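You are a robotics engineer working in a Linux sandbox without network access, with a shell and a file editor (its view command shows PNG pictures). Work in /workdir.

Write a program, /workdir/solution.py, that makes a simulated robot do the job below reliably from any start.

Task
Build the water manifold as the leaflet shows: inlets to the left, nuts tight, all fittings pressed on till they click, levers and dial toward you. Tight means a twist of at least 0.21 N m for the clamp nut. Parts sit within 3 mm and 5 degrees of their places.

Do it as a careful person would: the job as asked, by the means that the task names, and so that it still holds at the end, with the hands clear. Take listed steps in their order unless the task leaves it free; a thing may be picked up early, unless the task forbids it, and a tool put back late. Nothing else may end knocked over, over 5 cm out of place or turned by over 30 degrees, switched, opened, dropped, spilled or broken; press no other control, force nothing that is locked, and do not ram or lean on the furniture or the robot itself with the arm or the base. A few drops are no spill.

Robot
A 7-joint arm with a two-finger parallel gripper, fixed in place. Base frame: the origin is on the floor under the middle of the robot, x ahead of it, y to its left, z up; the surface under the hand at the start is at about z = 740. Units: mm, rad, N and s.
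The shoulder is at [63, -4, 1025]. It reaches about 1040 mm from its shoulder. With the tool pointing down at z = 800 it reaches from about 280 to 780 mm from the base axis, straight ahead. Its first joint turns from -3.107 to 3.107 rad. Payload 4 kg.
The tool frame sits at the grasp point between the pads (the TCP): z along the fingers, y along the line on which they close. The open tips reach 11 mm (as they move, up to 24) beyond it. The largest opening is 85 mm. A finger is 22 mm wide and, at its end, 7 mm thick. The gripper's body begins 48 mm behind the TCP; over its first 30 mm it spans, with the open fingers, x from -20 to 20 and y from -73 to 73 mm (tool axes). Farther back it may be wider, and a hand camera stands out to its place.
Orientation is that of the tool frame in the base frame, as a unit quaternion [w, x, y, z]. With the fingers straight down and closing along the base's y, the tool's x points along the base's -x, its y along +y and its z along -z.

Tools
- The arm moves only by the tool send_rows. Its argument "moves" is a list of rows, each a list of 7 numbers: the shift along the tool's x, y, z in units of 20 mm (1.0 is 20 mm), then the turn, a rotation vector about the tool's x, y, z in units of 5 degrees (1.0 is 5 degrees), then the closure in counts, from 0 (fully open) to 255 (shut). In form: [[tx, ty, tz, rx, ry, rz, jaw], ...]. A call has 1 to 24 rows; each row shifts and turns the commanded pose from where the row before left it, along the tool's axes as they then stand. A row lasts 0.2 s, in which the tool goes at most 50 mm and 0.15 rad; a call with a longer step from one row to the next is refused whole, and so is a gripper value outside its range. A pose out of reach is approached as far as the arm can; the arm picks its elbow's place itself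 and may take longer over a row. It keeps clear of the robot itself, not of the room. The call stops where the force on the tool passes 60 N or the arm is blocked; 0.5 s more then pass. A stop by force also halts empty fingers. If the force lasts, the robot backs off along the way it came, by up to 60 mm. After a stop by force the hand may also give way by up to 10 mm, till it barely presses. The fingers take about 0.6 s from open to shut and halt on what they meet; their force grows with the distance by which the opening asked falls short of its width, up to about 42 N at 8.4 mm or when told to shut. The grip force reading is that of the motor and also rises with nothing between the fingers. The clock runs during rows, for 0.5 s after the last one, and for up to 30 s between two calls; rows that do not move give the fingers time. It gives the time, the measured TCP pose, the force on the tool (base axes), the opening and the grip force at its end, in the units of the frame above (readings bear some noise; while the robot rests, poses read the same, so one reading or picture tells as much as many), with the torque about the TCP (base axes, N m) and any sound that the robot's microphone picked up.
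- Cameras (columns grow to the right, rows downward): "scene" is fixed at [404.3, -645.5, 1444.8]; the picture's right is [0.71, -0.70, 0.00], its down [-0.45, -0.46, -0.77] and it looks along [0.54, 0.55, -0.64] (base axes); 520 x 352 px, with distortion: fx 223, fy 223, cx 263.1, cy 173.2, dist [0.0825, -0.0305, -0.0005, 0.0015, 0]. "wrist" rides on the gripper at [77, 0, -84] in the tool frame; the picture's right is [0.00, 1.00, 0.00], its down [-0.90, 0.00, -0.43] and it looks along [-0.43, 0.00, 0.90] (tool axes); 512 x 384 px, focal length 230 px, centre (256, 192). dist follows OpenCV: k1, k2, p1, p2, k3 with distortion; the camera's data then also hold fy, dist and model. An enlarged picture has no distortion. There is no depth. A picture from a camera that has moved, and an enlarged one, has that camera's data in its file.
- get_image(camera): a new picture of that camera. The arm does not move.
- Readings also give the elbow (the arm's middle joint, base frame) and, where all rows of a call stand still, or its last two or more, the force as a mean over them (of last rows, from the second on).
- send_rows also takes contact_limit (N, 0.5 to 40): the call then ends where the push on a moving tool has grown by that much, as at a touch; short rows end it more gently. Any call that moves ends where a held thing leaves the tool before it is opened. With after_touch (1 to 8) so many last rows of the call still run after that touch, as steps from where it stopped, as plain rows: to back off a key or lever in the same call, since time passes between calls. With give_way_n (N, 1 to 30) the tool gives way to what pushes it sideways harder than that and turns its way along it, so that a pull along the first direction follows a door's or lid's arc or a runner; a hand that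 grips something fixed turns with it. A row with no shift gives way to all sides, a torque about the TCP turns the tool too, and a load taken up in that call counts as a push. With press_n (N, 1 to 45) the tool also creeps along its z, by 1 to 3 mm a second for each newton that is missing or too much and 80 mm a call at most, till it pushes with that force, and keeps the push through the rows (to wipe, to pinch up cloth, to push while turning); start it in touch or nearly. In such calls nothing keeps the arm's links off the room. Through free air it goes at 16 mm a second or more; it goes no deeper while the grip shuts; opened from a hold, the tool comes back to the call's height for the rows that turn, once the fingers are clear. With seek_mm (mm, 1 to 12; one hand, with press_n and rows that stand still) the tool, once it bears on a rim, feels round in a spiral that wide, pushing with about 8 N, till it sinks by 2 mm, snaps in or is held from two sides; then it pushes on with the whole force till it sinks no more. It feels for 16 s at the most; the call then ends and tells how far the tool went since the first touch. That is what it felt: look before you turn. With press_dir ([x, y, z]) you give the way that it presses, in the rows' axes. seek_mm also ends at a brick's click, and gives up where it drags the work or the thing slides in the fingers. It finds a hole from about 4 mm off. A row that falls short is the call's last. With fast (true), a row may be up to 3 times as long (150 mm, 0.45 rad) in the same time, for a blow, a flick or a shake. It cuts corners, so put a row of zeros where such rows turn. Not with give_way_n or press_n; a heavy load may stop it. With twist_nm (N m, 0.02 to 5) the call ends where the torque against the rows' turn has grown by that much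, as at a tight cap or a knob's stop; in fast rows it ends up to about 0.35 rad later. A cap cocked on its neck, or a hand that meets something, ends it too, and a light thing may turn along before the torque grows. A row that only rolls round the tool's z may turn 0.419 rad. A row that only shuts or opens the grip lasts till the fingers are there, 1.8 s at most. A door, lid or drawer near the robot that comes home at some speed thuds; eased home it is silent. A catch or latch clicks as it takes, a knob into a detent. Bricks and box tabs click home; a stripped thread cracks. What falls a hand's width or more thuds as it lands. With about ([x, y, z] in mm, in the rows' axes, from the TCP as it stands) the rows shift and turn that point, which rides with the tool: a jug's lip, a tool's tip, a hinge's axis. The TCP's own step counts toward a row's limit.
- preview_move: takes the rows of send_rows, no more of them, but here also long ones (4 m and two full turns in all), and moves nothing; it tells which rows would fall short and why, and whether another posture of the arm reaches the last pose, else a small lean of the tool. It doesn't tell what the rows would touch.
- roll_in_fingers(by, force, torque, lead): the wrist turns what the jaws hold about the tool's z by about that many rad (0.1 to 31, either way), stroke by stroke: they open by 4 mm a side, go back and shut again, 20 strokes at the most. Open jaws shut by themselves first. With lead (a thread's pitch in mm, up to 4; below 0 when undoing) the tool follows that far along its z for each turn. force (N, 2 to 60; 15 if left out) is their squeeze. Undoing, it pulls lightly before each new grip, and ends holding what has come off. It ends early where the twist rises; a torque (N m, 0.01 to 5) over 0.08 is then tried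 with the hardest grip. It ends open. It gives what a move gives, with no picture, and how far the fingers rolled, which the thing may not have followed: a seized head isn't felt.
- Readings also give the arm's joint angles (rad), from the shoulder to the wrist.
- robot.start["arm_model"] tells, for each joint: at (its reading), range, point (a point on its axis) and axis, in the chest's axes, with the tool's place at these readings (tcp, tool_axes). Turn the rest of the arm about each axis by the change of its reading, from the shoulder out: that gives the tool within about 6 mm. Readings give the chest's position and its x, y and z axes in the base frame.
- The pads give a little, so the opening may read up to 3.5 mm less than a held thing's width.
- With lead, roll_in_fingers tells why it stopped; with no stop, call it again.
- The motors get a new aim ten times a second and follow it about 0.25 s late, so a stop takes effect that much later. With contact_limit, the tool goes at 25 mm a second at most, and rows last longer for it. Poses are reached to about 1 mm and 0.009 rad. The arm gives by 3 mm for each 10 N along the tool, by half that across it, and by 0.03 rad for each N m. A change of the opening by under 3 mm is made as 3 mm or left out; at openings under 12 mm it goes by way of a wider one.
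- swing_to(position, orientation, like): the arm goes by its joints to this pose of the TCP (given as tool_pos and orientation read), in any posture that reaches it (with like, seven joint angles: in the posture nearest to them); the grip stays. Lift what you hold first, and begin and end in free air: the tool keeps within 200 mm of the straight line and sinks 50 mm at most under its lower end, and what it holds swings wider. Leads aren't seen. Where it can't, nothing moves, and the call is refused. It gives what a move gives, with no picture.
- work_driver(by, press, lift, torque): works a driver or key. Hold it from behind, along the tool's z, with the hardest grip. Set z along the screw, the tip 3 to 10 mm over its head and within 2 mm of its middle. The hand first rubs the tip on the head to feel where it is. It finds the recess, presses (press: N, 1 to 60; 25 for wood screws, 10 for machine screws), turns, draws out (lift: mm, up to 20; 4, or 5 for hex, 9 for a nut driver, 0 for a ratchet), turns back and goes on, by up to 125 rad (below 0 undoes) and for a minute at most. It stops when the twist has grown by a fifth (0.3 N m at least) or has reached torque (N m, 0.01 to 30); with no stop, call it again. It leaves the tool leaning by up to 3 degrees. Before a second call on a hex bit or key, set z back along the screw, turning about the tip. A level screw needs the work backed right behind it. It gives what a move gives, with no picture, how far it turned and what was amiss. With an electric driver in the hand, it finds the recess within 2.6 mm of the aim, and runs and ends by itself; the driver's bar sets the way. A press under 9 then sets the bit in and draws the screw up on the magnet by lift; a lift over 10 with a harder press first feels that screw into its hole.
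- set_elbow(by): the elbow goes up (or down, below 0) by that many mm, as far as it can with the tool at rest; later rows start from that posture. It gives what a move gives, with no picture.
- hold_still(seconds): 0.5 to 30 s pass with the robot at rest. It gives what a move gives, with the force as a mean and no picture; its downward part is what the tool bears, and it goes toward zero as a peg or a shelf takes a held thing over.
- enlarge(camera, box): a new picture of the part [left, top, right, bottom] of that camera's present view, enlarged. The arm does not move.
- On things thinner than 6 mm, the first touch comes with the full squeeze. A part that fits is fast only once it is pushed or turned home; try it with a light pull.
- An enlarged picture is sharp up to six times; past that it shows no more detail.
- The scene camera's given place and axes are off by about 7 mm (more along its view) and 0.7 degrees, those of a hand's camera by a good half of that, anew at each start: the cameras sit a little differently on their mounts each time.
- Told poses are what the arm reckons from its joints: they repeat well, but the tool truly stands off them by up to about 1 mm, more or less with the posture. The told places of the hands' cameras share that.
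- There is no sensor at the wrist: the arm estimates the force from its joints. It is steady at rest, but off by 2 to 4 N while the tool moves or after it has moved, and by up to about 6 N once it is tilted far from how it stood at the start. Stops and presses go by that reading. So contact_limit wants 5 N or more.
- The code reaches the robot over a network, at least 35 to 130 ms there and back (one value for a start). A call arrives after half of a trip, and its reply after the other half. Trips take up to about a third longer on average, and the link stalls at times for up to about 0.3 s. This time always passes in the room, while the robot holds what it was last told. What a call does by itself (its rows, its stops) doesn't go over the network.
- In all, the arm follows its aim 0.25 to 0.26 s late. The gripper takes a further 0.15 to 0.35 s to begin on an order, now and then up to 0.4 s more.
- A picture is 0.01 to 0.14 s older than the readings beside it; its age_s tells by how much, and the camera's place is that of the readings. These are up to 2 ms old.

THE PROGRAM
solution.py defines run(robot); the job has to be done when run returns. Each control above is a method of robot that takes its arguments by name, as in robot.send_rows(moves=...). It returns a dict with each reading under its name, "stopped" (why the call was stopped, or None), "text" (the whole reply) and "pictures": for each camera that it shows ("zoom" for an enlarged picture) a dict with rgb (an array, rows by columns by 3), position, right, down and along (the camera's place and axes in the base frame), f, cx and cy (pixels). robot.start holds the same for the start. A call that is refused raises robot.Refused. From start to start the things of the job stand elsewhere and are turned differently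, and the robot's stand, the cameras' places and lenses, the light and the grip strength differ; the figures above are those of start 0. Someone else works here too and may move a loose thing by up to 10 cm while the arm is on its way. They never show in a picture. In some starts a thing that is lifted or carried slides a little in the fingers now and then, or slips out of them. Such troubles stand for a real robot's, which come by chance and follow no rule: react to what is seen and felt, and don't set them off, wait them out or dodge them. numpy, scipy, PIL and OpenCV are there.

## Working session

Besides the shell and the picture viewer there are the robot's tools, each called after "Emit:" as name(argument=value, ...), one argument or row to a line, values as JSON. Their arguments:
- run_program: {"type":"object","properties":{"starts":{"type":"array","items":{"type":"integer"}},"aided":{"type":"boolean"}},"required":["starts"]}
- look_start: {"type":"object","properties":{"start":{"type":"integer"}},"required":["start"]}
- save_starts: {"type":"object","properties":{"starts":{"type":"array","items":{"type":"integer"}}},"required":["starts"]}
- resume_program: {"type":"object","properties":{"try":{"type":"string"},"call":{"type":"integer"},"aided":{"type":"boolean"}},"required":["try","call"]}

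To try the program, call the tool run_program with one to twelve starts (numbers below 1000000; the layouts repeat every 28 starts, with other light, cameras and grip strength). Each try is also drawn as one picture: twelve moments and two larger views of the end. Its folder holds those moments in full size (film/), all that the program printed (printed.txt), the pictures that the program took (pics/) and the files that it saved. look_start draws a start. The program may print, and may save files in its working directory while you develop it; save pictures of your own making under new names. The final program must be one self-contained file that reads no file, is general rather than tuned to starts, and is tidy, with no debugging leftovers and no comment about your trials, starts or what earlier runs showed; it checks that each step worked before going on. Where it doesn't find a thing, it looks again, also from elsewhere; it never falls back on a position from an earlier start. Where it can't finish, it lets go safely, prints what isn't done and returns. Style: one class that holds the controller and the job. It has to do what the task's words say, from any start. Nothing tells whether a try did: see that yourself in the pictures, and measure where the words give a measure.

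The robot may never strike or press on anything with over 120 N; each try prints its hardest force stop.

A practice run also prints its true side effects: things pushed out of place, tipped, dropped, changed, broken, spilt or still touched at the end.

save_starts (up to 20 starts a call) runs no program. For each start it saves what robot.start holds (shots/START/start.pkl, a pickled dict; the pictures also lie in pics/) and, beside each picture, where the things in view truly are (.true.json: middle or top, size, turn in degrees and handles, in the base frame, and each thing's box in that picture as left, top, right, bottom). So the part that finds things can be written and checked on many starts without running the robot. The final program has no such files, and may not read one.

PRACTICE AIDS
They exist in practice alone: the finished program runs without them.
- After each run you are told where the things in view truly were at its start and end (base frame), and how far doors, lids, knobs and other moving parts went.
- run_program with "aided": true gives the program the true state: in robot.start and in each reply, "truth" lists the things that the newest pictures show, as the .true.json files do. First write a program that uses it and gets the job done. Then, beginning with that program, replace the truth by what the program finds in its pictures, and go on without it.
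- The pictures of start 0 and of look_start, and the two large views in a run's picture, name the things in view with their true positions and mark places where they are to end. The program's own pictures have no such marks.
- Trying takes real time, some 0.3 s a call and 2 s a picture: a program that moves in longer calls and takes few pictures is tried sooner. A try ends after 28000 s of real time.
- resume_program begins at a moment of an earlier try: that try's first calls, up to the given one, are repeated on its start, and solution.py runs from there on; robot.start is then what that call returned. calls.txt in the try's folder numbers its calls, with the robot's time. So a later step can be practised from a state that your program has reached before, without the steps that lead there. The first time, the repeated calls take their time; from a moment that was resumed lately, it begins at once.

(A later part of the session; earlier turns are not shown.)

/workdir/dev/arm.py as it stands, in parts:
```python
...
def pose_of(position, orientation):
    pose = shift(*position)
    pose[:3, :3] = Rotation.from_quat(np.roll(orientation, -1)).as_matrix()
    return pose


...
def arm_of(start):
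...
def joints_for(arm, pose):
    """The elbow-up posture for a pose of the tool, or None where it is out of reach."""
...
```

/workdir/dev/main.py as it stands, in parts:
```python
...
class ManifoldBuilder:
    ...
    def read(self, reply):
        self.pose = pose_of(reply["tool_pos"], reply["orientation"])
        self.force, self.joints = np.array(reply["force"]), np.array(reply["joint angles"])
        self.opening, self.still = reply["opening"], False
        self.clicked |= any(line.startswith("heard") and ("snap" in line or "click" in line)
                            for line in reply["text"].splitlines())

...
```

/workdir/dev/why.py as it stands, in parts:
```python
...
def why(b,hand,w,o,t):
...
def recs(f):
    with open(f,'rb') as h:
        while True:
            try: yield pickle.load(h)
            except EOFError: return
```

```bash
cd /workdir; cat /tmp/a6.py; cat dev/why.py; cat dev/t3.py; ls runs | tail -30; grep -n "TROUBLE\|AWRY\|plan\|pick" runs/029_start50/log.txt | tail -60 | cut -c1-220 | head -50
```

```text
exec(open('/workdir/dev/why.py').read())
R=list(recs('/workdir/runs/029_start50/rec.pkl'));arm=arm_of(R[0])
np.set_printoptions(precision=2,suppress=True,linewidth=200)
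for i in range(315,331):
    c,a,r=R[i]
    if 'tool_pos' not in r: continue
    P=pose_of(r['tool_pos'],r['orientation']);print(i,c,len(a.get('moves',[])),r['tool_pos'],np.array(r['joint angles']),joints_for(arm,P),[l[:90] for l in r['text'].splitlines() if 'short' in l or 'stopped' in l])
    if i in (325,326):
        P=pose_of(R[i-1][2]['tool_pos'],R[i-1][2]['orientation'])
        for m in a['moves']:
            P=P@twist(np.r_[np.array(m[:3])*20,np.array(m[3:6])*5]);print('     ',P[:3,3].round(),joints_for(arm,P))
import pickle,time,os,sys,collections
exec(open('/workdir/solution.py').read());os.chdir('/tmp');DEV.draw=False
def load(f):
    b=ManifoldBuilder.__new__(ManifoldBuilder);b.__dict__.update(pickle.load(open(f,'rb')))
    for t in b.things: t.kind=KINDS[t.kind.name]
    b.used=[];b.blocked=[]
    if b.top is None: b.bound()
    return b
def why(b,hand,w,o,t):
    hover=hand@shift(0,0,-HOVER);f=hand_form(w,o);c=apply(hand,f.corners)
    for n,p in (('ik',hand),('ikhover',hover),('iklift',shift(0,0,25)@hand)):
        if joints_for(b.arm,p) is None: return n
    if c[f.corners[:,2]<-40,2].min()-b.table<12: return 'body'
    if np.max(c[:,:2]@b.room[:,:2].T+b.room[:,2])>115: return 'outside'
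    for n,p,m in (('gap',hand,2),('gaphover',hover,12)):
        for x in b.things:
            if x is not t and b.gap(f,p,[y for y in b.things if y is not x])<m: return n+':'+x.kind.name
    return 'ok%.0f'%b.burden(hand,w,o,t)
def reasons(b,t,purpose):
    C=collections.Counter()
    for h in holds_of(t.kind,t.pose,b.table+1.5,purpose=='mount'):
        if purpose=='stand' and (-h.hand[:3,2]@t.pose[:3,2]<np.cos(np.radians(67)) or abs(h.hand[:3,1]@t.pose[:3,2])>.15): continue
        C['self' if distance(hand_form(h.width+3,h.opening),apply(inverse(h.hand),t.cloud)).min()<=.2 else why(b,h.hand,h.width,h.opening,t)]+=1
    return dict(C)
def cases(f):
    with open(f,'rb') as h:
        while True:
            try: tag,n,st,k=pickle.load(h)
            except EOFError: return
            b=ManifoldBuilder.__new__(ManifoldBuilder);b.__dict__.update(st)
            for t in b.things: t.kind=KINDS[t.kind];b.place(t,t.pose)
            for v in k['views']: v.rgb=cv2.imdecode(v.rgb,1);v.clear=cv2.imdecode(v.clear,0);v.tones=tones_of(v.rgb,v.grey)
            yield tag,n,b,k
def recs(f):
    with open(f,'rb') as h:
        while True:
            try: yield pickle.load(h)
            except EOFError: return
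import pickle,time,os,sys
exec(open('/workdir/dev/why.py').read())
def dry(f):
    b=ManifoldBuilder.__new__(ManifoldBuilder);b.__dict__.update(pickle.load(open(f,'rb')))
    for t in b.things: t.kind=KINDS[t.kind.name]
    B=b.named('board')[0]
    if B.pose[0,0]<0: b.place(B,B.pose@turn(Z,180))
    b.bound();b.used=[];b.blocked=[];b.joints=np.zeros(7);b.pose=turn(Z,15)@hand_at((570,0,1110),0,25);n=[0];b.joints=joints_for(b.arm,b.pose)
    H=[]
    def move(*p,**k):
        b.pose=p[-1];n[0]+=len(p);q=joints_for(b.arm,b.pose);b.joints=q if q is not None else np.zeros(7)
        if b.held and not upright(b.held.pose): H.append(max(apply(x@b.grasp,b.held.kind.form.middle)[2] for x in p)-b.table)
    b.call=lambda c,**k:(H.append(999),move(pose_of(k["position"],k["orientation"]))) if c=="swing_to" else 0;b.move=move;out=[];t0=time.process_time();worst=0
    for st in STEPS:
        o=''
        try:
            for it in range(5):
                t=time.process_time();p=b.plan(st);worst=max(worst,time.process_time()-t);b.opening=40
                b.travel(b.hover(p.hold.hand));th=p.thing;was=upright(th.pose)
                if p.seat is None and p.spot is None: o+='R';b.place(th,p.end);continue
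                b.held,b.hold,b.grasp,b.opening=th,p.hold,inverse(p.hold.hand)@th.pose,p.hold.width
                L=shift(0,0,25)@p.hold.hand;move(L);H.pop() if b.held and not upright(b.held.pose) else 0
                goal=p.spot if p.seat is None else b.named(st.base)[0].pose@p.seat
                b.travel(shift(0,0,42 if p.seat is None else 80)@b.setting(goal,b.grasp,b.hold));b.place(th,goal);b.held=None;move(b.hover(goal@inverse(b.grasp)))
                if p.seat is not None: th.loose=False;o+='m';break
                o+='x' if th.kind is not st.kind else 's' if upright(goal) and not was else 'F' if p.hold.width==58 else 'f'
        except (RuntimeError,InterruptedError) as e: o+='!'+repr(e)[:22];b.held=None
        out.append(o)
        if o[-1]!='m':
            pickle.dump({k:v for k,v in b.__dict__.items() if k not in("move","call")},open('/tmp/fail_%s.pkl'%f.split('/')[-2],'wb'))
            for t in b.named(st.kind.name):
                if t.loose: print('  ',t.kind.name,t.middle.round(),round(heading(t.pose[:3,2 if not upright(t.pose) else 0])),[reasons(b,t,q) for q in ('mount','fetch')])
            break
    print(f.split('/')[-2],' '.join(out),'cpu %.0f worst %.1f rows %d'%(time.process_time()-t0,worst,n[0]),np.percentile(H or [0],(10,50,90,100)).round())
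for f in sys.argv[1:]: dry(f)
027_start1
027_start10
027_start11
027_start12
027_start13
027_start14
027_start15
027_start16
027_start17
027_start18
027_start6
027_start7
028_start20
028_start21
028_start22
028_start23
028_start24
028_start25
029_start48
029_start49
029_start50
029_start51
029_start52
029_start53
029_start54
029_start55
029_start56
029_start57
029_start58
029_start59
76:#277 544s p78 pick nut 32.00 [-0.1 0.5 -0.4 -0.3 0.1 -0.3]
85:#296 744s p82 plan red valve [234.1 358.5 749.7] (to [605.2 217.0 739.4] up) yaw -79 lean 25 w 28 q [-0.0 0.0 1.2 -0.1]
86:#300 751s p84 plan red valve [232.8 359.1 749.9] (to [605.2 217.0 739.4] up) yaw -79 lean 25 w 20 q [-0.1 -1.1 0.4 -1.1]
87:#305 759s p84 pick red valve 13.60 [-0.4 -0.0 0.1 -0.1 -0.1 0.1]
90:#306 760s p84 TROUBLE InterruptedError() ((move 809) (send 799) (<genexpr> 799) (call 782))
92:#313 770s p87 plan red valve [243.4 352.6 749.6] (to [605.2 217.0 739.4] up) yaw -82 lean 25 w 28 q [-0.4 0.0 1.0 -0.1]
93:#317 778s p89 plan red valve [242.7 352.5 749.8] (to [605.2 217.0 739.4] up) yaw -81 lean 25 w 20 q [-0.1 -1.0 0.4 -1.1]
94:#323 788s p89 pick red valve 13.60 [-0.3 0.1 -0.4 0.3 -0.1 -0.1]
95:#329 802s p89 TROUBLE InterruptedError() ((persist 1669) (advance 1651) (put_down 1424) (travel 900))
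96:#330 803s p89 AWRY [-0.5 2.0 -2.5 1.7 -1.6 -1.6 3.0]
97:#331 805s p89 TROUBLE Refused('it found no way there; nothing moved') ((rise 911) (call 773) (call 67) (_answer 53))
98:#331 805s p89 AWRY [-0.4 1.8 -2.5 1.7 -1.7 -1.6 2.9]
99:#331 805s p89 TROUBLE Refused('it found no way there; nothing moved') ((rise 911) (call 773) (call 67) (_answer 53))
100:#331 805s p89 AWRY [-0.4 1.8 -2.5 1.7 -1.7 -1.6 2.9]
101:#331 805s p89 TROUBLE Refused('it found no way there; nothing moved') ((rise 911) (call 773) (call 67) (_answer 53))
102:#331 805s p89 AWRY [-0.4 1.8 -2.5 1.7 -1.7 -1.6 2.9]
103:#331 805s p89 TROUBLE Refused('it found no way there; nothing moved') ((rise 911) (call 773) (call 67) (_answer 53))
104:#331 805s p89 AWRY [-0.4 1.8 -2.5 1.7 -1.7 -1.6 2.9]
105:#331 805s p89 TROUBLE Refused('it found no way there; nothing moved') ((rise 911) (call 773) (call 67) (_answer 53))
106:#331 805s p89 AWRY [-0.4 1.8 -2.5 1.7 -1.7 -1.6 2.9]
107:#331 805s p89 TROUBLE Refused('it found no way there; nothing moved') ((rise 911) (call 773) (call 67) (_answer 53))
108:#331 805s p89 AWRY [-0.4 1.8 -2.5 1.7 -1.7 -1.6 2.9]
109:#331 805s p89 TROUBLE Refused('it found no way there; nothing moved') ((rise 911) (call 773) (call 67) (_answer 53))
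110:#331 805s p89 AWRY [-0.4 1.8 -2.5 1.7 -1.7 -1.6 2.9]
111:#331 805s p89 TROUBLE Refused('it found no way there; nothing moved') ((rise 911) (call 773) (call 67) (_answer 53))
112:#331 805s p89 AWRY [-0.4 1.8 -2.5 1.7 -1.7 -1.6 2.9]
113:#331 805s p89 TROUBLE Refused('it found no way there; nothing moved') ((rise 911) (call 773) (call 67) (_answer 53))
114:#331 805s p89 AWRY [-0.4 1.8 -2.5 1.7 -1.7 -1.6 2.9]
115:#331 805s p89 TROUBLE Refused('it found no way there; nothing moved') ((rise 911) (call 773) (call 67) (_answer 53))
116:#331 805s p89 AWRY [-0.4 1.8 -2.5 1.7 -1.7 -1.6 2.9]
117:#331 805s p89 TROUBLE Refused('it found no way there; nothing moved') ((rise 911) (call 773) (call 67) (_answer 53))
118:#331 805s p89 AWRY [-0.4 1.8 -2.5 1.7 -1.7 -1.6 2.9]
119:#331 805s p89 TROUBLE Refused('it found no way there; nothing moved') ((rise 911) (call 773) (call 67) (_answer 53))
120:#331 805s p89 AWRY [-0.4 1.8 -2.5 1.7 -1.7 -1.6 2.9]
121:#331 805s p89 TROUBLE Refused('it found no way there; nothing moved') ((rise 911) (call 773) (call 67) (_answer 53))
122:#331 805s p89 AWRY [-0.4 1.8 -2.5 1.7 -1.7 -1.6 2.9]
123:#331 805s p89 TROUBLE Refused('it found no way there; nothing moved') ((rise 911) (call 773) (call 67) (_answer 53))
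124:#331 805s p89 AWRY [-0.4 1.8 -2.5 1.7 -1.7 -1.6 2.9]
125:#331 805s p89 TROUBLE Refused('it found no way there; nothing moved') ((rise 911) (call 773) (call 67) (_answer 53))
126:#331 805s p89 AWRY [-0.4 1.8 -2.5 1.7 -1.7 -1.6 2.9]
127:#331 805s p89 TROUBLE Refused('it found no way there; nothing moved') ((rise 911) (call 773) (call 67) (_answer 53))
128:#331 805s p89 AWRY [-0.4 1.8 -2.5 1.7 -1.7 -1.6 2.9]
129:#331 805s p89 TROUBLE Refused('it found no way there; nothing moved') ((rise 911) (call 773) (call 67) (_answer 53))
130:#331 805s p89 AWRY [-0.4 1.8 -2.5 1.7 -1.7 -1.6 2.9]
131:#331 805s p89 TROUBLE Refused('it found no way there; nothing moved') ((rise 911) (call 773) (call 67) (_answer 53))
132:#331 805s p89 AWRY [-0.4 1.8 -2.5 1.7 -1.7 -1.6 2.9]
133:#331 805s p89 TROUBLE Refused('it found no way there; nothing moved') ((rise 911) (call 773) (call 67) (_answer 53))
134:#331 805s p89 AWRY [-0.4 1.8 -2.5 1.7 -1.7 -1.6 2.9]
135:#331 805s p89 TROUBLE Refused('it found no way there; nothing moved') ((rise 911) (call 773) (call 67) (_answer 53))
136:#331 805s p89 AWRY [-0.4 1.8 -2.5 1.7 -1.7 -1.6 2.9]
```

```bash
cd /workdir; cat dev/geo.py dev/find.py
```

```text
import heapq
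from contextlib import suppress
from functools import lru_cache, partial
from itertools import islice, product
from types import SimpleNamespace as Record

import cv2
import numpy as np
from numpy.lib.stride_tricks import sliding_window_view
from scipy import ndimage
from scipy.spatial import ConvexHull, cKDTree
from scipy.spatial.transform import Rotation

# ---------------------------------------------------------------- poses (4 x 4, mm and degrees)

X, Y, Z = np.eye(3)


def shift(x=0.0, y=0.0, z=0.0):
    pose = np.eye(4)
    pose[:3, 3] = x, y, z
    return pose


def turn(axis, degrees):
    pose = np.eye(4)
    pose[:3, :3] = cv2.Rodrigues(np.radians(degrees) * np.asarray(axis, float))[0]
    return pose


def twist(six):
    """A small pose from a shift and a rotation vector in degrees."""
    return shift(*six[:3]) @ turn(six[3:], 1.0)


def untwist(pose):
    return np.r_[pose[:3, 3], Rotation.from_matrix(pose[:3, :3]).as_rotvec(degrees=True)]


def inverse(pose):
    back = np.eye(4)
    back[:3, :3] = pose[:3, :3].T
    back[:3, 3] = -pose[:3, 3] @ pose[:3, :3]
    return back


def apply(pose, points):
    return np.asarray(points, float) @ pose[:3, :3].T + pose[:3, 3]


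def unit(vectors):
    return vectors / np.maximum(np.linalg.norm(vectors, axis=-1, keepdims=True), 1e-9)


def between(first, last, spacing=25.0):
    """Poses on the straight way from one pose, which is left out, to another that is turned alike."""
    offset = last[:3, 3] - first[:3, 3]
    return [shift(*(part * offset)) @ last for part in np.linspace(-1, 0, int(np.linalg.norm(offset) / spacing + 1.95))[1:]]


def heading(vector):
    return np.degrees(np.arctan2(vector[1], vector[0]))


def wrap(degrees, period=360.0):
    return (degrees + period / 2) % period - period / 2


# ---------------------------------------------------------------- shapes made of convex solids

# Paint: (log brightness, red-green, blue-yellow) against the table.
PAINTS = dict(none=(0, 0, 0), red=(-0.2, 0.5, -0.25), blue=(-0.2, -0.15, 0.4), brass=(-0.1, 0.13, -0.33),
              copper=(0, 0.3, -0.25), wood=(0.1, 0.07, -0.13), black=(-1.2, 0, 0), hole=(-1.2, 0, 0),
              white=(0.5, 0, 0), paper=(0.5, 0, 0), steel=(0, 0, 0))
PAINT = {name: index for index, name in enumerate(PAINTS)}
TONES = np.array(list(PAINTS.values()))


def prism(paint, section, low, high, taper=1.0, at=None):
    """A convex section drawn along z from low to high, its top scaled by taper."""
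    section = np.asarray(section, float)
    ends = [np.c_[section * scale, np.full(len(section), z)] for scale, z in ((1.0, low), (taper, high))]
    corners = np.vstack(ends)
    return PAINT[paint], corners if at is None else apply(at, corners)


def rod(paint, radius, low, high, taper=1.0, at=None, sides=24):
    angles = np.arange(sides) * 2 * np.pi / sides
    return prism(paint, radius * np.c_[np.cos(angles), np.sin(angles)], low, high, taper, at)


def block(paint, xs, ys, zs, at=None):
    (x0, x1), (y0, y1) = sorted(xs), sorted(ys)
    return prism(paint, [(x0, y0), (x1, y0), (x1, y1), (x0, y1)], *zs, at=at)


def shape(solids):
    """Collects the faces and edges of solids for drawing, ray casting and distances."""
    planes, first, ends, faces, owner = [], [], [], [], []
    for index, (_, corners) in enumerate(solids):
        n, base = len(corners) // 2, len(planes)
        low, high = corners[:n], corners[n:]
        up = np.cross(low[1] - low[0], low[2] - low[1])
        normals = unit(np.vstack([np.cross(np.roll(low, -1, 0) - low, high - low), up, up]))
        anchors = np.vstack([low, low[0], high[0]])
        normals *= np.sign(np.sum(normals * (anchors - corners.mean(0)), 1))[:, None]
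        first.append(base)
        planes.extend(np.c_[normals, -np.sum(normals * anchors, 1)])
        for i in range(n):
            j = (i + 1) % n
            ends += [(low[i], low[j]), (high[i], high[j]), (low[j], high[j])]
            faces += [(base + i, base + n), (base + i, base + n + 1), (base + i, base + j)]
            owner += [index] * 3
    planes, faces = np.array(planes), np.array(faces)
    sharp = np.sum(planes[faces[:, 0], :3] * planes[faces[:, 1], :3], 1) < 0.75
    corners = np.vstack([c for _, c in solids])
    middle = (corners.min(0) + corners.max(0)) / 2
    return Record(solids=solids, paints=np.array([p for p, _ in solids]), planes=planes, first=np.array(first),
                  ends=np.array(ends), faces=faces, owner=np.array(owner), sharp=sharp, corners=corners,
                  middle=middle, radius=np.linalg.norm(corners - middle, axis=1).max())


def cast(form, eye, rays):
    """The solid that each ray meets first (-1: none), and how many ray lengths away."""
    slope = rays @ form.planes[:, :3].T
    slope[np.abs(slope) < 1e-9] = 1e-9
    cross = -(form.planes[:, :3] @ eye + form.planes[:, 3]) / slope
    enter = np.maximum.reduceat(np.where(slope < 0, cross, -np.inf), form.first, axis=1)
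    leave = np.minimum.reduceat(np.where(slope > 0, cross, np.inf), form.first, axis=1)
    enter[(enter > leave) | (enter < 0)] = np.inf
    depth = enter.min(1)
    return np.where(np.isfinite(depth), enter.argmin(1), -1), depth


def distance(form, points):
    """A lower bound of each point's distance from a shape, below 0 inside it."""
    heights = points @ form.planes[:, :3].T + form.planes[:, 3]
    return np.maximum.reduceat(heights, form.first, axis=1).min(1)


# ---------------------------------------------------------------- pictures

def project(view, points):
    """Pixels of points that are given in the camera's frame."""
    return view.f * points[..., :2] / np.maximum(points[..., 2:], 1.0) + view.centre


def rays_of(view, pixels):
    return np.concatenate([(pixels - view.centre) / view.f, np.ones(pixels.shape[:-1] + (1,))], -1)


def sample(image, pixels):
    pixels = pixels.astype(np.float32)
    return cv2.remap(image, pixels[..., 0], pixels[..., 1], cv2.INTER_LINEAR, borderMode=cv2.BORDER_REPLICATE)


def shown(view, points):
    """Which points of the camera's frame lie in the picture and beside the fingers."""
    pixels = np.clip(project(view, points), 0, view.size - 1).astype(int)
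    return (points[..., 2] > 20) & (view.clear[pixels[..., 1], pixels[..., 0]] > 0)


def tones_of(rgb, grey):
    """Brightness and two colour differences, with the table's grey as zero."""
    r, g, b = np.moveaxis(cv2.GaussianBlur(rgb.astype(np.float32), (0, 0), 0.7) / grey.astype(np.float32), -1, 0)
    total = r + g + b + 0.3
    return np.dstack([np.log(total / 3.3), (r - g) / total, (b - (r + g) / 2) / total])


def outline(form, seen_at, view, hiders=(), most=450):
    """Points on a shape's visible edges, with their normals in the picture and the paints on both sides."""
    back = inverse(seen_at)
    eye = back[:3, 3]
    facing = (form.planes[:, :3] @ eye + form.planes[:, 3] > 0)[form.faces]
    edges = np.flatnonzero((facing[:, 0] != facing[:, 1]) | (facing.all(1) & form.sharp))
    ends = project(view, apply(seen_at, form.ends[edges]))
    lengths = np.minimum(np.linalg.norm(ends[:, 1] - ends[:, 0], axis=1), 2000.0) + 1e-6
    marks = np.arange(0.5, lengths.sum(), max(2.0, lengths.sum() / (4 * most)))
    which = np.searchsorted(np.cumsum(lengths), marks)
    share = 1 - (np.cumsum(lengths)[which] - marks) / lengths[which]
    edge = edges[which]
    points = form.ends[edge, 0] + share[:, None] * (form.ends[edge, 1] - form.ends[edge, 0])
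    local = apply(seen_at, points)
    pixels = project(view, local)
    normals = unit(ends[which, 1] - ends[which, 0])[:, ::-1] * (1, -1)
    keep = np.flatnonzero(shown(view, local))
    keep = keep[::len(keep) // (2 * most) + 1]
    for other, other_at in ((form, seen_at), *hiders):
        other_back = inverse(other_at)
        slack = 1 - 0.7 / local[keep, 2] if other is form else 1 - 3.0 / local[keep, 2]
        keep = keep[cast(other, other_back[:3, 3], local[keep] @ other_back[:3, :3].T)[1] > slack]
    sides = [cast(form, eye, rays_of(view, pixels[keep] + s * normals[keep]) @ back[:3, :3].T)[0] for s in (-1.2, 1.2)]
    paints = np.where(np.array(sides) < 0, PAINT["none"], form.paints[np.array(sides)]).T
    crease = facing[edge[keep]].all(1) & (sides[0] == sides[1]) & (sides[0] == form.owner[edge[keep]])
    useful = (paints[:, 0] != paints[:, 1]) | (crease & ~TONES[paints[:, 0], 1:].any(1))
    keep = keep[useful]
    return Record(points=points[keep], pixels=pixels[keep], normals=normals[keep], paints=paints[useful],
                  scale=view.f / local[keep, 2], crease=crease[useful])


def find_edges(line, view, reach):
    """Looks across each outline point, up to reach mm, for the step that its two paints should make."""
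    span = np.maximum(reach * line.scale, 2.5)
    steps = np.arange(-np.ceil(span.max()) - 2, np.ceil(span.max()) + 2.1, 0.5)
    across = line.pixels[:, None] + steps[:, None] * line.normals[:, None]
    along = line.normals[:, None, ::-1] * (1, -1)
    profile = sum(sample(view.tones, across + k * along) for k in (-1.2, 0, 1.2)) / 3
    slope, steps = profile[:, 4:] - profile[:, :-4], steps[2:-2]
    step = TONES[line.paints[:, 1]] - TONES[line.paints[:, 0]]
    coloured = np.linalg.norm(step[:, 1:], axis=1) > 0.1
    dark = (TONES[line.paints, 0] < -1).sum(1) == 1
    step[:, 0] *= np.where(coloured & ~dark, 0.0, 0.3)
    strength = np.einsum("nsc,nc->ns", slope * (0.3, 1, 1), unit(step))
    plain = ~coloured & ~dark
    strength[plain] = np.linalg.norm(slope[plain] * (0.4, 1, 1), axis=2)
    rated = np.sqrt(np.maximum(strength, 0)) * np.exp(-0.35 * (steps / span[:, None]) ** 2)
    peak = (strength[:, 1:-1] >= strength[:, :-2]) & (strength[:, 1:-1] >= strength[:, 2:])
    rated = np.where(peak & (np.abs(steps[1:-1]) <= span[:, None]), rated[:, 1:-1], 0)
    rows, best = np.arange(len(rated)), rated.argmax(1) + 1
    before, top, after = (strength[rows, best + k] for k in (-1, 0, 1))
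    offset = steps[best] + 0.25 * np.clip((after - before) / np.maximum(2 * top - before - after, 1e-6), -1, 1)
    weight = np.clip((top - 0.012) / 0.04, 0, 1) * (rated.max(1) > 0) * np.where(line.crease, 0.5, 1)
    return offset, weight


def align(sights, values, spread, reaches=(5, 3, 1.5, 1)):
    """Adjusts values, which are expected within a spread of zero, till shapes' edges lie on the pictures' edges.

    Each sight is (shape, view, function from the values to the shape's pose in the camera, hiders).
    Gives the values and the share of the outline that was found.
    """
    values, found = np.array(values, float), 0.0
    stiffness = np.diag(1.0 / np.asarray(spread, float) ** 2)
    for reach in reaches:
        slopes, misses, weights, scales, worth = [], [], [], [], []
        for form, view, placed, hiders in sights:
            line = outline(form, placed(values), view, hiders)
            if len(line.points) < 5:
                continue
            offset, weight = find_edges(line, view, reach)
            moved = [project(view, apply(placed(values + 0.01 * d), line.points)) for d in np.eye(len(values))]
            slopes.append(np.sum((np.array(moved) - line.pixels) * line.normals, 2).T / 0.01)
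            misses.append(offset)
            weights.append(weight)
            scales.append(line.scale)
            worth.append(np.where(line.crease, 0.3, 1))
        if not slopes:
            return values, 0.0
        slope, miss, weight, scale, worth = map(np.concatenate, (slopes, misses, weights, scales, worth))
        change = np.zeros(len(values))
        for width in np.geomspace(reach, 0.3 * reach, 6):
            trust = 0.1 * weight / (1 + ((miss - slope @ change) / np.maximum(width * scale, 0.7)) ** 2) ** 2
            change = np.linalg.solve(slope.T * trust @ slope + stiffness, slope.T @ (trust * miss) - stiffness @ values)
        values = values + change
        near = np.abs(miss - slope @ change) < np.maximum(0.7 * scale, 1.0)
        found = float(np.average(near & (weight > 0.1), weights=worth))
    return values, found


# ---------------------------------------------------------------- finding things on the table

def likeness(chart, paint):
    """How much each cell of a chart looks like a paint, from 0 to 1."""
    light, colour, cell = chart.tones[..., 0], chart.tones[..., 1:], chart.cell
    strength = np.linalg.norm(colour, axis=2)
    grey = np.clip((0.09 - strength) / 0.04, 0, 1)
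    if paint == "black":
        dark = np.clip((-0.4 - light) / 0.3, 0, 1) * np.clip((0.16 - strength) / 0.06, 0, 1)
        wide = cv2.morphologyEx((dark > 0.5).astype(np.uint8), cv2.MORPH_OPEN, np.ones((int(52 / cell),) * 2))
        return dark * (cv2.dilate(wide, np.ones((int(40 / cell),) * 2)) == 0)
    if paint == "hole":
        return np.clip((ndimage.grey_closing(light, int(13 / cell) | 1) - light - 0.15) / 0.3, 0, 1)
    if paint == "paper":
        busy = cv2.blur(np.linalg.norm(chart.edges, axis=2), (int(30 / cell),) * 2)
        white = cv2.blur(np.clip(light / 0.12, 0, 1) * grey, (int(30 / cell),) * 2)
        return np.clip((busy - 0.15) / 0.15, 0, 1) * np.clip(white / 0.3, 0, 1)
    if paint == "white":
        coarse = cv2.resize(light, None, fx=cell / 8, fy=cell / 8, interpolation=cv2.INTER_AREA)
        around = cv2.resize(ndimage.median_filter(coarse, 9), light.shape[::-1])
        return np.clip((light - around - 0.02) / 0.1, 0, 1) * grey
    wanted = TONES[PAINT[paint], 1:]
    along = colour @ unit(wanted)
    vivid = np.clip(along / np.linalg.norm(wanted) / 0.25 - 0.8, 0, 1)
    return vivid * np.clip((along / (strength + 1e-6) - 0.84) / 0.08, 0, 1)


def grain(tones):
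    """Two maps that hold the direction of edges as a doubled angle; faint edges count less."""
    weighed = tones * np.float32((0.5, 1, 1))
    dx, dy = (cv2.Sobel(weighed, cv2.CV_32F, *order, ksize=1, scale=0.5) for order in ((1, 0), (0, 1)))
    xx, yy, xy = (cv2.transform(term, np.ones((1, 3))) for term in (dx * dx, dy * dy, dx * dy))
    total = xx + yy + 0.015 ** 2
    return cv2.merge([(xx - yy) / total, 2 * xy / total])


def chart_of(views, middle, half, cell=2.0):
    """Lays pictures flat on a level rectangle round a point; each cell comes from the one that shows it best."""
    xs, ys = (np.arange(middle[k] - half[k], middle[k] + half[k], cell) for k in (0, 1))
    points = np.stack(np.meshgrid(xs, ys, [middle[2]]), -1)[:, :, 0]
    cells = points.shape[:2]
    chart = Record(points=points, cell=cell, tones=np.zeros((*cells, 3), np.float32), paints={},
                   edges=np.zeros((*cells, 2), np.float32), source=np.full(cells, -1),
                   eyes=[view.pose[:3, 3] for view in views])
    best = np.zeros(cells)
    for index, view in enumerate(views):
        local = apply(inverse(view.pose), points)
        worth = shown(view, local) * view.f * (view.pose[2, 3] - middle[2]) ** 2 / np.linalg.norm(local, axis=2) ** 3
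        better = worth > best
        if better.any():
            blur = 0.4 * cell * np.median(view.f / local[better, 2])
            tones = sample(cv2.GaussianBlur(view.tones, (0, 0), blur), project(view, local))
            chart.tones[better], chart.edges[better] = tones[better], grain(tones)[better]
            best[better], chart.source[better] = worth[better], index
    chart.free = chart.source >= 0
    return chart


def flatten(corners, eye, corner, cell):
    """Where points fall on a chart as seen from an eye, in sixteenths of a cell."""
    flat = eye[:2] + (corners - eye)[:, :2] * (eye[2] - corner[2]) / np.maximum(eye[2] - corners[:, 2:], 20)
    return np.round((flat - corner[:2]) / cell * 16).astype(np.int32)


def cover(chart, solids, pose):
    """Strikes the cells that a known thing takes up off a chart."""
    for index, eye in enumerate(chart.eyes):
        mask = np.zeros(chart.free.shape, np.uint8)
        for _, corners in solids:
            hull = cv2.convexHull(flatten(apply(pose, corners), eye, chart.points[0, 0], chart.cell))
            cv2.fillConvexPoly(mask, hull, 1, cv2.LINE_8, 4)
        chart.free &= (cv2.dilate(mask, np.ones((5, 5))) == 0) | (chart.source != index)


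def sketch(form, pose, eye, corner, size, cell):
    """Paints a shape as a chart would show it from an eye. Gives the paints and their tones."""
    paints, shade = np.zeros((size, size), np.uint8), np.zeros((size, size), np.float32)
    solids = [(paint, apply(pose, corners)) for paint, corners in form.solids]
    solids.sort(key=lambda solid: (round(solid[1][:, 2].mean()), -np.linalg.norm(solid[1].mean(0) - eye)))
    for paint, corners in solids:
        marks = flatten(corners, eye, corner, cell)
        hull = cv2.convexHull(marks)
        cv2.fillConvexPoly(paints, hull, paint, cv2.LINE_8, 4)
        cv2.fillConvexPoly(shade, hull, -0.3, cv2.LINE_8, 4)
        axis = corners[len(corners) // 2:].mean(0) - corners[:len(corners) // 2].mean(0)
        if axis[2] > 0.95 * np.linalg.norm(axis):
            cv2.fillConvexPoly(shade, marks[len(marks) // 2:], 0.3, cv2.LINE_8, 4)
    tones = TONES.astype(np.float32)[paints]
    tones[..., 0] += shade
    return paints, tones


def template_of(kind, paints, tones, cell):
    """Weights that rate a piece of a chart: the key paints inside and not round them, and edges along the outline."""
    layers, ring = [], np.ones((2 * int(np.ceil(5 / cell)) + 1,) * 2, np.uint8)
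    for paint, weight in kind.keys.items():
        inside = (paints == PAINT[paint]).astype(np.uint8)
        around = cv2.dilate(inside, ring) - inside
        layers.append(weight * (inside / max(inside.sum(), 1) - 0.7 * around / max(around.sum(), 1)))
    edges = grain(cv2.GaussianBlur(tones, (0, 0), 0.5))
    edges *= (1 - sum(kind.keys.values())) / max(np.linalg.norm(edges, axis=2).sum(), 1)
    return np.dstack(layers + [edges]).astype(np.float32)


def search(chart, kind, rests, floor, allowed, most):
    """Allowed places of a chart where a thing seems to rest on a floor in one of some ways: (score, pose)."""
    for paint in kind.keys:
        if paint not in chart.paints:
            chart.paints[paint] = likeness(chart, paint).astype(np.float32)
    thin = max(1, round(kind.form.radius / 45 / chart.cell))
    features = np.dstack([chart.paints[paint] for paint in kind.keys] + [chart.edges]) * chart.free[..., None]
    features = cv2.blur(features, (thin | 1,) * 2)[::thin, ::thin]
    cell, points, source = chart.cell * thin, chart.points[::thin, ::thin], chart.source[::thin, ::thin]
    rim = int((np.linalg.norm(kind.form.corners, axis=1).max() + 12) / cell)
    size, window = 2 * rim + 1, (rim // 2 | 1,) * 2
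    pieces = sliding_window_view(np.pad(features, ((rim, rim), (rim, rim), (0, 0))), (size, size, features.shape[2]))

    def templates(poses, at, eye):
        corner = at - (rim * cell, rim * cell, 0)
        drawn = (sketch(kind.form, shift(*at[:2], floor) @ pose, eye, corner, size, cell) for pose in poses)
        return np.array([template_of(kind, paints, tones, cell) for paints, tones in drawn])

    def rate(cells, bank):
        flat, batches = bank.reshape(len(bank), -1).T, np.array_split(cells, len(cells) // 100 + 1)
        return np.vstack([pieces[batch[:, 0], batch[:, 1]].reshape(len(batch), len(flat)) @ flat for batch in batches])

    step, trials = min(12.0, np.degrees(2 * cell / kind.form.radius)), []
    for rest in rests:
        period = kind.period if abs(rest[2, 2]) > 0.9 else 360
        trials += [turn(Z, yaw) @ rest for yaw in np.linspace(0, period, int(np.ceil(period / step)), endpoint=False)]
    bank = templates(trials, points[0, 0], points[0, 0] + 450 * Z)
    usual = cv2.blur((bank[-1, ..., 0] > 0).astype(np.float32), window)[rim, rim]
    hopeful = allowed[::thin, ::thin] & (source >= 0) & (cv2.blur(features[..., 0], window) > 0.3 * usual)
    cells = np.argwhere(hopeful)
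    cells = cells[cells.sum(1) % 2 == 0]
    scores, found = rate(cells, bank), []
    rough = scores.max(1)
    while len(found) < most and np.any(rough > 0.2):
        peak = np.argmax(rough)
        rough[np.linalg.norm(cells - cells[peak], axis=1) < max(22, 0.3 * kind.form.radius) / cell] = 0
        likely, at = [trials[index] for index in np.argsort(-scores[peak])[:14]], tuple(cells[peak])
        near = np.clip(cells[peak] + np.argwhere(np.ones((11, 11))) - 5, 0, np.array(hopeful.shape) - 1)
        exact = rate(near, templates(likely, points[at], chart.eyes[source[at]]))
        where, which = np.unravel_index(np.argmax(exact), exact.shape)
        found.append((float(exact.max()), shift(*points[tuple(near[where])][:2], floor) @ likely[which]))
    return found


def search_leaflet(chart, floor, allowed):
    """Rough poses of the leaflet: the straight near edge of the largest patch of printed paper."""
    paper = ((likeness(chart, "paper") > 0.5) & chart.free & allowed).astype(np.uint8)
    for operation, width in ((cv2.MORPH_OPEN, 10), (cv2.MORPH_CLOSE, 70), (cv2.MORPH_OPEN, 50)):
        disc = cv2.getStructuringElement(cv2.MORPH_ELLIPSE, (int(width / chart.cell) | 1,) * 2)
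        paper = cv2.morphologyEx(paper, operation, disc)
    count, labels, sizes, _ = cv2.connectedComponentsWithStats(paper)
    found = []
    for label in 1 + np.argsort(-sizes[1:count, cv2.CC_STAT_AREA])[:2]:
        points, edges = chart.points[labels == label], []
        for yaw in heading(points.mean(0)) + np.arange(-60, 61):
            depth, along, _ = (points @ turn(Z, yaw)[:3, :3]).T
            for front in np.percentile(depth, (0.5, 2, 5)):
                step = np.sum(np.sign(depth - front) * (np.abs(depth - front) < 14))
                edges.append((step, yaw, front, np.percentile(along[depth < front + 45], (1, 99)).mean()))
        _, yaw, front, along = max(edges)
        share = len(points) / sizes[1:count, cv2.CC_STAT_AREA].max()
        score = 0.7 * min(1.0, max(edges)[0] * chart.cell ** 2 / (14 * 380)) * share ** 0.25
        if score > 0.3:
            found += [(score, turn(Z, yaw) @ shift(front + 4, along + aside, floor)) for aside in range(-72, 73, 18)]
    return found
```

```bash
cd /workdir; timeout 120 python3 /tmp/a6.py | cut -c1-250; sed -n 85,96p runs/029_start50/log.txt | cut -c1-200
```

```text
315 send_rows 3 [248.2, 278.5, 858.1] [ 0.51  0.31 -0.14  2.41 -1.02  0.38 -1.13] [ 0.63  0.3   0.    2.41 -1.08  0.43 -1.07] []
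318 send_rows 1 [248.2, 278.6, 858.2] [ 0.51  0.31 -0.14  2.41 -1.02  0.38 -1.13] [ 0.63  0.3   0.    2.41 -1.07  0.43 -1.07] []
319 send_rows 3 [244.4, 302.5, 809.7] [ 0.09  0.68 -0.85  2.41 -1.41 -0.13 -0.74] [ 0.7   0.49  0.    2.43 -1.62  0.37 -0.55] []
320 send_rows 2 [244.4, 302.3, 808.4] [ 0.08  0.68 -0.85  2.41 -1.4  -0.14 -0.76] [ 0.7   0.49  0.    2.43 -1.62  0.37 -0.54] []
321 send_rows 10 [242.1, 321.7, 767.2] [ 0.09  0.94 -0.97  2.39 -1.1  -0.41 -1.01] [ 0.76  0.65  0.    2.41 -2.02  0.4  -0.18] []
322 send_rows 2 [241.4, 321.1, 768.5] [ 0.09  0.94 -0.97  2.4  -1.11 -0.41 -1.01] [ 0.76  0.64  0.    2.42 -2.02  0.4  -0.17] []
323 send_rows 1 [241.4, 321.2, 768.4] [ 0.09  0.95 -0.98  2.4  -1.09 -0.42 -1.02] [ 0.76  0.64  0.    2.42 -2.05  0.4  -0.15] []
324 send_rows 4 [241.7, 321.4, 793.1] [ 0.1   0.81 -0.95  2.39 -1.25 -0.3  -0.92] [ 0.76  0.55  0.    2.41 -1.81  0.36 -0.4 ] []
325 send_rows 24 [412.4, 263.7, 889.8] [-0.59  1.44 -1.75  1.99 -1.99 -1.01  1.66] [ 0.17  0.53  0.    2.02 -0.99  0.88  0.49] []
      [242. 321. 817.] [ 0.76  0.47  0.    2.4  -1.55  0.35 -0.68]
      [242. 321. 841.] [ 0.76  0.39  0.    2.37 -1.28  0.37 -0.97]
      [242. 321. 865.] [ 0.76  0.32  0.    2.34 -1.05  0.41 -1.22]
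      [242. 321. 889.] [ 0.76  0.25  0.    2.31 -0.87  0.47 -1.41]
      [242. 321. 889.] [ 0.76  0.25  0.    2.31 -0.87  0.47 -1.41]
      [251. 318. 889.] [ 0.72  0.26  0.    2.3  -0.88  0.49 -1.3 ]
      [260. 315. 889.] [ 0.68  0.27  0.    2.29 -0.89  0.52 -1.2 ]
      [269. 312. 889.] [ 0.64  0.29  0.    2.27 -0.89  0.54 -1.09]
      [278. 309. 889.] [ 0.6   0.3   0.    2.26 -0.9   0.57 -0.99]
      [287. 306. 889.] [ 0.57  0.31  0.    2.24 -0.9   0.59 -0.88]
      [296. 303. 889.] [ 0.53  0.33  0.    2.23 -0.91  0.62 -0.78]
      [305. 300. 889.] [ 0.5   0.34  0.    2.21 -0.91  0.64 -0.68]
      [314. 297. 889.] [ 0.47  0.36  0.    2.2  -0.91  0.66 -0.58]
      [323. 294. 889.] [ 0.43  0.37  0.    2.18 -0.92  0.68 -0.48]
      [332. 291. 889.] [ 0.4   0.39  0.    2.16 -0.92  0.71 -0.38]
      [341. 288. 889.] [ 0.37  0.41  0.    2.15 -0.93  0.73 -0.28]
      [350. 285. 889.] [ 0.35  0.42  0.    2.13 -0.94  0.75 -0.18]
      [359. 282. 889.] [ 0.32  0.44  0.    2.11 -0.94  0.77 -0.09]
      [368. 279. 889.] [ 0.29  0.45  0.    2.1  -0.95  0.79  0.01]
      [377. 276. 889.] [ 0.26  0.47  0.    2.08 -0.96  0.81  0.11]
      [386. 273. 889.] [ 0.24  0.49  0.    2.06 -0.97  0.83  0.2 ]
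      [395. 270. 889.] [ 0.21  0.5   0.    2.05 -0.97  0.85  0.3 ]
      [404. 267. 889.] [ 0.19  0.52  0.    2.03 -0.98  0.86  0.4 ]
      [413. 264. 889.] [ 0.17  0.54  0.    2.01 -0.99  0.88  0.49]
326 send_rows 24 [549.6, 217.2, 888.3] [-0.5   2.08 -2.4   1.77 -1.59 -1.51  3.06] [-0.09  0.79  0.    1.78 -1.24  1.1   1.97] ['out of reach, approached as far as the arm can: row 16 (row 16: joint 7 at its end (1 is a']
      [421. 261. 890.] [ 0.15  0.55  0.    2.   -1.01  0.89  0.58]
      [430. 258. 890.] [ 0.13  0.56  0.    1.98 -1.02  0.91  0.68]
      [439. 255. 890.] [ 0.11  0.58  0.    1.97 -1.03  0.93  0.78]
      [448. 252. 890.] [ 0.09  0.6   0.    1.95 -1.04  0.94  0.87]
      [457. 248. 890.] [ 0.07  0.61  0.    1.94 -1.06  0.96  0.97]
      [466. 245. 890.] [ 0.05  0.63  0.    1.92 -1.07  0.97  1.06]
      [475. 242. 890.] [ 0.03  0.65  0.    1.91 -1.08  0.99  1.16]
      [484. 239. 890.] [ 0.01  0.66  0.    1.89 -1.1   1.    1.26]
      [493. 236. 890.] [-0.    0.68  0.    1.87 -1.12  1.02  1.35]
      [502. 233. 890.] [-0.02  0.7   0.    1.86 -1.13  1.03  1.45]
      [511. 230. 890.] [-0.03  0.71  0.    1.85 -1.15  1.04  1.55]
      [520. 227. 890.] [-0.05  0.73  0.    1.83 -1.17  1.06  1.64]
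      [529. 224. 890.] [-0.06  0.75  0.    1.82 -1.19  1.07  1.74]
      [538. 221. 890.] [-0.07  0.76  0.    1.8  -1.21  1.08  1.84]
      [547. 218. 890.] [-0.09  0.78  0.    1.79 -1.23  1.09  1.94]
      [556. 215. 890.] [-0.1   0.79  0.    1.78 -1.25  1.1   2.04]
      [565. 212. 890.] [-0.11  0.81  0.    1.76 -1.27  1.11  2.13]
      [574. 209. 890.] [-0.12  0.83  0.    1.75 -1.3   1.12  2.23]
      [583. 206. 891.] [-0.13  0.84  0.    1.74 -1.32  1.13  2.33]
      [592. 203. 891.] [-0.14  0.86  0.    1.73 -1.34  1.14  2.43]
      [601. 200. 891.] [-0.15  0.87  0.    1.71 -1.37  1.15  2.53]
      [601. 200. 891.] [-0.15  0.87  0.    1.71 -1.37  1.15  2.53]
      [601. 200. 867.] [-0.15  0.92  0.    1.71 -1.39  1.14  2.58]
      [601. 200. 843.] [-0.15  0.97  0.    1.71 -1.41  1.14  2.63]
327 send_rows 1 [549.6, 217.1, 888.6] [-0.5   2.08 -2.4   1.77 -1.59 -1.51  3.06] [-0.09  0.79  0.    1.78 -1.24  1.1   1.97] []
328 set_elbow 0 [549.6, 217.1, 888.6] [-0.5   2.08 -2.4   1.77 -1.59 -1.51  3.06] [-0.09  0.79  0.    1.78 -1.24  1.1   1.97] []
329 send_rows 5 [549.6, 217.1, 887.9] [-0.39  2.15 -2.58  1.77 -1.5  -1.66  3.06] [-0.09  0.79  0.    1.78 -1.24  1.1   1.97] ['out of reach, approached as far as the arm can: row 1 (row 1: joint 7 at its end (1 is at ']
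330 send_rows 6 [549.3, 217.0, 948.0] [-0.45  1.97 -2.49  1.74 -1.63 -1.58  2.97] [-0.09  0.67  0.    1.76 -1.17  1.15  1.82] []
#296 744s p82 plan red valve [234.1 358.5 749.7] (to [605.2 217.0 739.4] up) yaw -79 lean 25 w 28 q [-0.0 0.0 1.2 -0.1]
#300 751s p84 plan red valve [232.8 359.1 749.9] (to [605.2 217.0 739.4] up) yaw -79 lean 25 w 20 q [-0.1 -1.1 0.4 -1.1]
#305 759s p84 pick red valve 13.60 [-0.4 -0.0 0.1 -0.1 -0.1 0.1]
#306 760s p84   > send_rows stopped in row 4: the held thing left the tool; the commanded pose is now the measured one () [1.3 -0.2 -0.8]
#306 760s p84 DROP red valve [233.0 327.4 792.6]
#306 760s p84 TROUBLE InterruptedError() ((move 809) (send 799) (<genexpr> 799) (call 782))
#313 770s p87 find red valve ((1.42 90) (1.22 90) (0.79 0) (0.69 89) (0.68 0) (0.67 89))
#313 770s p87 plan red valve [243.4 352.6 749.6] (to [605.2 217.0 739.4] up) yaw -82 lean 25 w 28 q [-0.4 0.0 1.0 -0.1]
#317 778s p89 plan red valve [242.7 352.5 749.8] (to [605.2 217.0 739.4] up) yaw -81 lean 25 w 20 q [-0.1 -1.0 0.4 -1.1]
#323 788s p89 pick red valve 13.60 [-0.3 0.1 -0.4 0.3 -0.1 -0.1]
#329 802s p89 TROUBLE InterruptedError() ((persist 1669) (advance 1651) (put_down 1424) (travel 900))
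#330 803s p89 AWRY [-0.5 2.0 -2.5 1.7 -1.6 -1.6 3.0]
```

```bash
cd /workdir; cat > /tmp/a7.py <<'E'
exec(open('/workdir/dev/why.py').read())
import glob
np.set_printoptions(precision=2,suppress=True,linewidth=200)
for d in sorted(glob.glob('/workdir/runs/02[789]_start*')):
    try: R=list(recs(d+'/rec.pkl'))
    except Exception as e: continue
    arm=arm_of(R[0]);Q=[];N=[]
    for i,(c,a,r) in enumerate(R[1:]):
        if 'tool_pos' not in r: continue
        P=pose_of(r['tool_pos'],r['orientation']);n=joints_for(arm,P)
        Q.append(r['joint angles']);N.append(n if n is not None else np.full(7,np.nan))
    Q=np.array(Q);N=np.array(N);k=np.argmin(Q[:,5]);m=np.argmax(Q[:,3])
    print(d[-11:],'min q6',Q[k],N[k],'max q4',Q[m,[2,3,5]],'max|q3| %.2f'%np.abs(Q[:,2]).max())
print(R[0]['arm_model']['range'])
E
timeout 600 python3 /tmp/a7.py
```

```text
/027_start1 min q6 [-1.73  1.5  -1.14  1.93 -0.63 -0.02  2.88] [-1.04  1.02  0.    1.95 -1.83  1.08 -2.73] max q4 [0.36 2.43 0.2 ] max|q3| 2.60
027_start10 min q6 [ 0.87  1.03 -0.45  1.46 -0.41  0.41  1.44] [ 1.12  0.97  0.    1.48 -1.04  0.61  1.88] max q4 [0.1  2.21 0.64] max|q3| 1.04
027_start11 min q6 [ 0.74  1.06  0.38  1.14 -0.28  0.4  -0.17] [ 0.57  1.04  0.    1.13  0.45  0.42 -0.68] max q4 [0.35 1.84 0.72] max|q3| 0.97
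027_start12 min q6 [-0.38  0.7   0.19  2.14  1.11  0.31  0.87] [-0.52  0.7   0.    2.14  1.27  0.43  0.73] max q4 [0.67 2.36 0.74] max|q3| 1.12
027_start13 min q6 [ 0.63  0.87  0.23  1.58  0.39  0.14 -0.78] [ 0.49  0.87  0.    1.58  1.08  0.24 -1.38] max q4 [-0.24  2.32  0.3 ] max|q3| 1.40
027_start14 min q6 [-1.68  0.8  -0.7   1.82  0.44  0.19  0.34] [-1.23  0.66  0.    1.84 -1.21  0.41  1.8 ] max q4 [0.05 2.36 0.25] max|q3| 1.29
027_start15 min q6 [ 0.44  0.57 -0.21  2.29  0.39  0.31  0.56] [0.6  0.55 0.   2.3  0.01 0.28 0.94] max q4 [0.13 2.45 0.66] max|q3| 1.27
027_start16 min q6 [ 0.12  0.52  0.13  2.42 -0.3   0.21  0.33] [0.03 0.52 0.   2.42 0.01 0.2  0.  ] max q4 [0.13 2.42 0.21] max|q3| 1.29
027_start17 min q6 [ 0.3   0.52  0.11  2.43 -0.27  0.21 -0.02] [ 0.22  0.52  0.    2.43  0.01  0.2  -0.3 ] max q4 [0.11 2.43 0.21] max|q3| 1.25
027_start18 min q6 [ 1.83  0.96  0.41  1.6  -0.13  0.09 -0.46] [ 1.59  0.93  0.    1.59  1.34  0.28 -1.75] max q4 [-0.03  2.32  0.88] max|q3| 1.35
/027_start6 min q6 [-0.13  0.73 -0.25  2.12 -1.66  0.35 -0.51] [ 0.05  0.71  0.    2.12 -1.67  0.51 -0.55] max q4 [-0.14  2.18  0.5 ] max|q3| 1.17
/027_start7 min q6 [ 1.1   0.6   0.31  1.94 -0.07  0.16 -0.28] [ 0.88  0.59  0.    1.93  0.79  0.23 -1.09] max q4 [0.09 2.38 0.65] max|q3| 1.41
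028_start20 min q6 [ 0.83  0.77  0.58  2.13  1.19 -0.21  1.45] [0.42 0.7  0.   2.12 2.01 0.19 0.74] max q4 [0.59 2.44 0.95] max|q3| 1.36
028_start21 min q6 [ 0.2   0.96 -0.17  1.26  0.01  0.46  0.26] [ 0.29  0.95  0.    1.27 -0.28  0.47  0.47] max q4 [0.23 1.91 0.63] max|q3| 0.82
028_start22 min q6 [ 1.09  0.83  0.36  1.59 -0.38  0.79 -1.26] [ 0.87  0.81  0.    1.58  0.    0.75 -1.57] max q4 [0.42 1.8  0.97] max|q3| 0.76
028_start23 min q6 [ 0.57 -0.05  0.26  1.8   0.04  0.96 -0.07] [ 0.31 -0.04  0.    1.79  0.02  0.96 -0.05] max q4 [0.15 1.85 1.15] max|q3| 0.26
028_start24 min q6 [ 0.46  0.69 -0.51  1.72  0.43  0.84  1.2 ] [0.78 0.62 0.   1.74 0.   0.78 1.57] max q4 [-0.24  1.78  0.96] max|q3| 0.78
028_start25 min q6 [ 0.95  0.87 -0.3   1.86  0.4  -0.13  0.08] [ 1.16  0.84  0.    1.87 -2.07  0.28  2.44] max q4 [-0.21  2.26  0.06] max|q3| 1.20
029_start48 min q6 [ 1.12  1.08 -0.56  1.4   0.04  0.34  0.9 ] [ 1.42  0.99  0.    1.42 -1.02  0.52  1.68] max q4 [-0.27  2.42  0.52] max|q3| 1.11
029_start49 min q6 [0.22 0.76 0.17 1.94 0.64 0.04 2.18] [0.1  0.76 0.   1.93 1.35 0.14 1.52] max q4 [0.05 2.12 0.4 ] max|q3| 0.92
029_start50 min q6 [-0.39  2.15 -2.58  1.77 -1.5  -1.66  3.06] [-0.09  0.79  0.    1.78 -1.24  1.1   1.97] max q4 [-0.3   2.41  0.21] max|q3| 2.58
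029_start51 min q6 [0.4  0.65 0.02 2.05 1.38 0.15 1.41] [0.38 0.65 0.   2.05 1.4  0.16 1.39] max q4 [0.55 2.17 0.44] max|q3| 1.23
029_start52 min q6 [ 0.91  0.63  0.21  1.91 -0.21  0.62 -1.36] [ 0.77  0.63  0.    1.9  -0.    0.61 -1.56] max q4 [0.21 1.91 0.62] max|q3| 0.74
029_start53 min q6 [ 0.83  0.9  -0.38  1.8   0.28 -0.06  0.29] [ 1.08  0.85  0.    1.81 -1.87  0.28  2.3 ] max q4 [-0.12  2.19  0.36] max|q3| 1.35
029_start54 min q6 [-0.73  0.94 -0.74  1.93 -0.93  0.11 -1.05] [-0.25  0.77  0.    1.95 -1.58  0.63 -0.61] max q4 [-0.4   2.07  0.48] max|q3| 1.17
029_start55 min q6 [ 0.25  0.67  0.36  2.01 -0.44  0.54 -1.15] [-0.01  0.65  0.    2.01 -0.    0.49 -1.57] max q4 [0.36 2.01 0.54] max|q3| 0.95
029_start56 min q6 [-0.06  0.82 -0.14  1.75  0.93  0.22  2.07] [0.03 0.81 0.   1.76 0.54 0.16 2.42] max q4 [0.04 2.33 0.27] max|q3| 1.21
029_start57 min q6 [ 0.27  0.74  0.42  1.83 -0.46  0.66 -1.16] [-0.01  0.72  0.    1.82  0.    0.6  -1.58] max q4 [0.42 1.83 0.66] max|q3| 0.84
029_start58 min q6 [ 0.65  0.77 -0.08  1.9  -0.99  0.12 -1.81] [ 0.7   0.77  0.    1.9  -1.17  0.16 -1.64] max q4 [0.09 2.25 0.3 ] max|q3| 1.25
029_start59 min q6 [ 0.09  0.94  0.15  0.93  2.37 -2.02 -0.78] [ 0.03  0.94  0.    0.92 -0.69  1.98  2.31] max q4 [0.21 2.4  0.24] max|q3| 1.45
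[[-3.05433, 3.05433], [-2.19911, 2.19911], [-3.05433, 3.05433], [0.03491, 2.53073], [-3.05433, 3.05433], [-2.04204, 2.04204], [-3.05433, 3.05433]]
```

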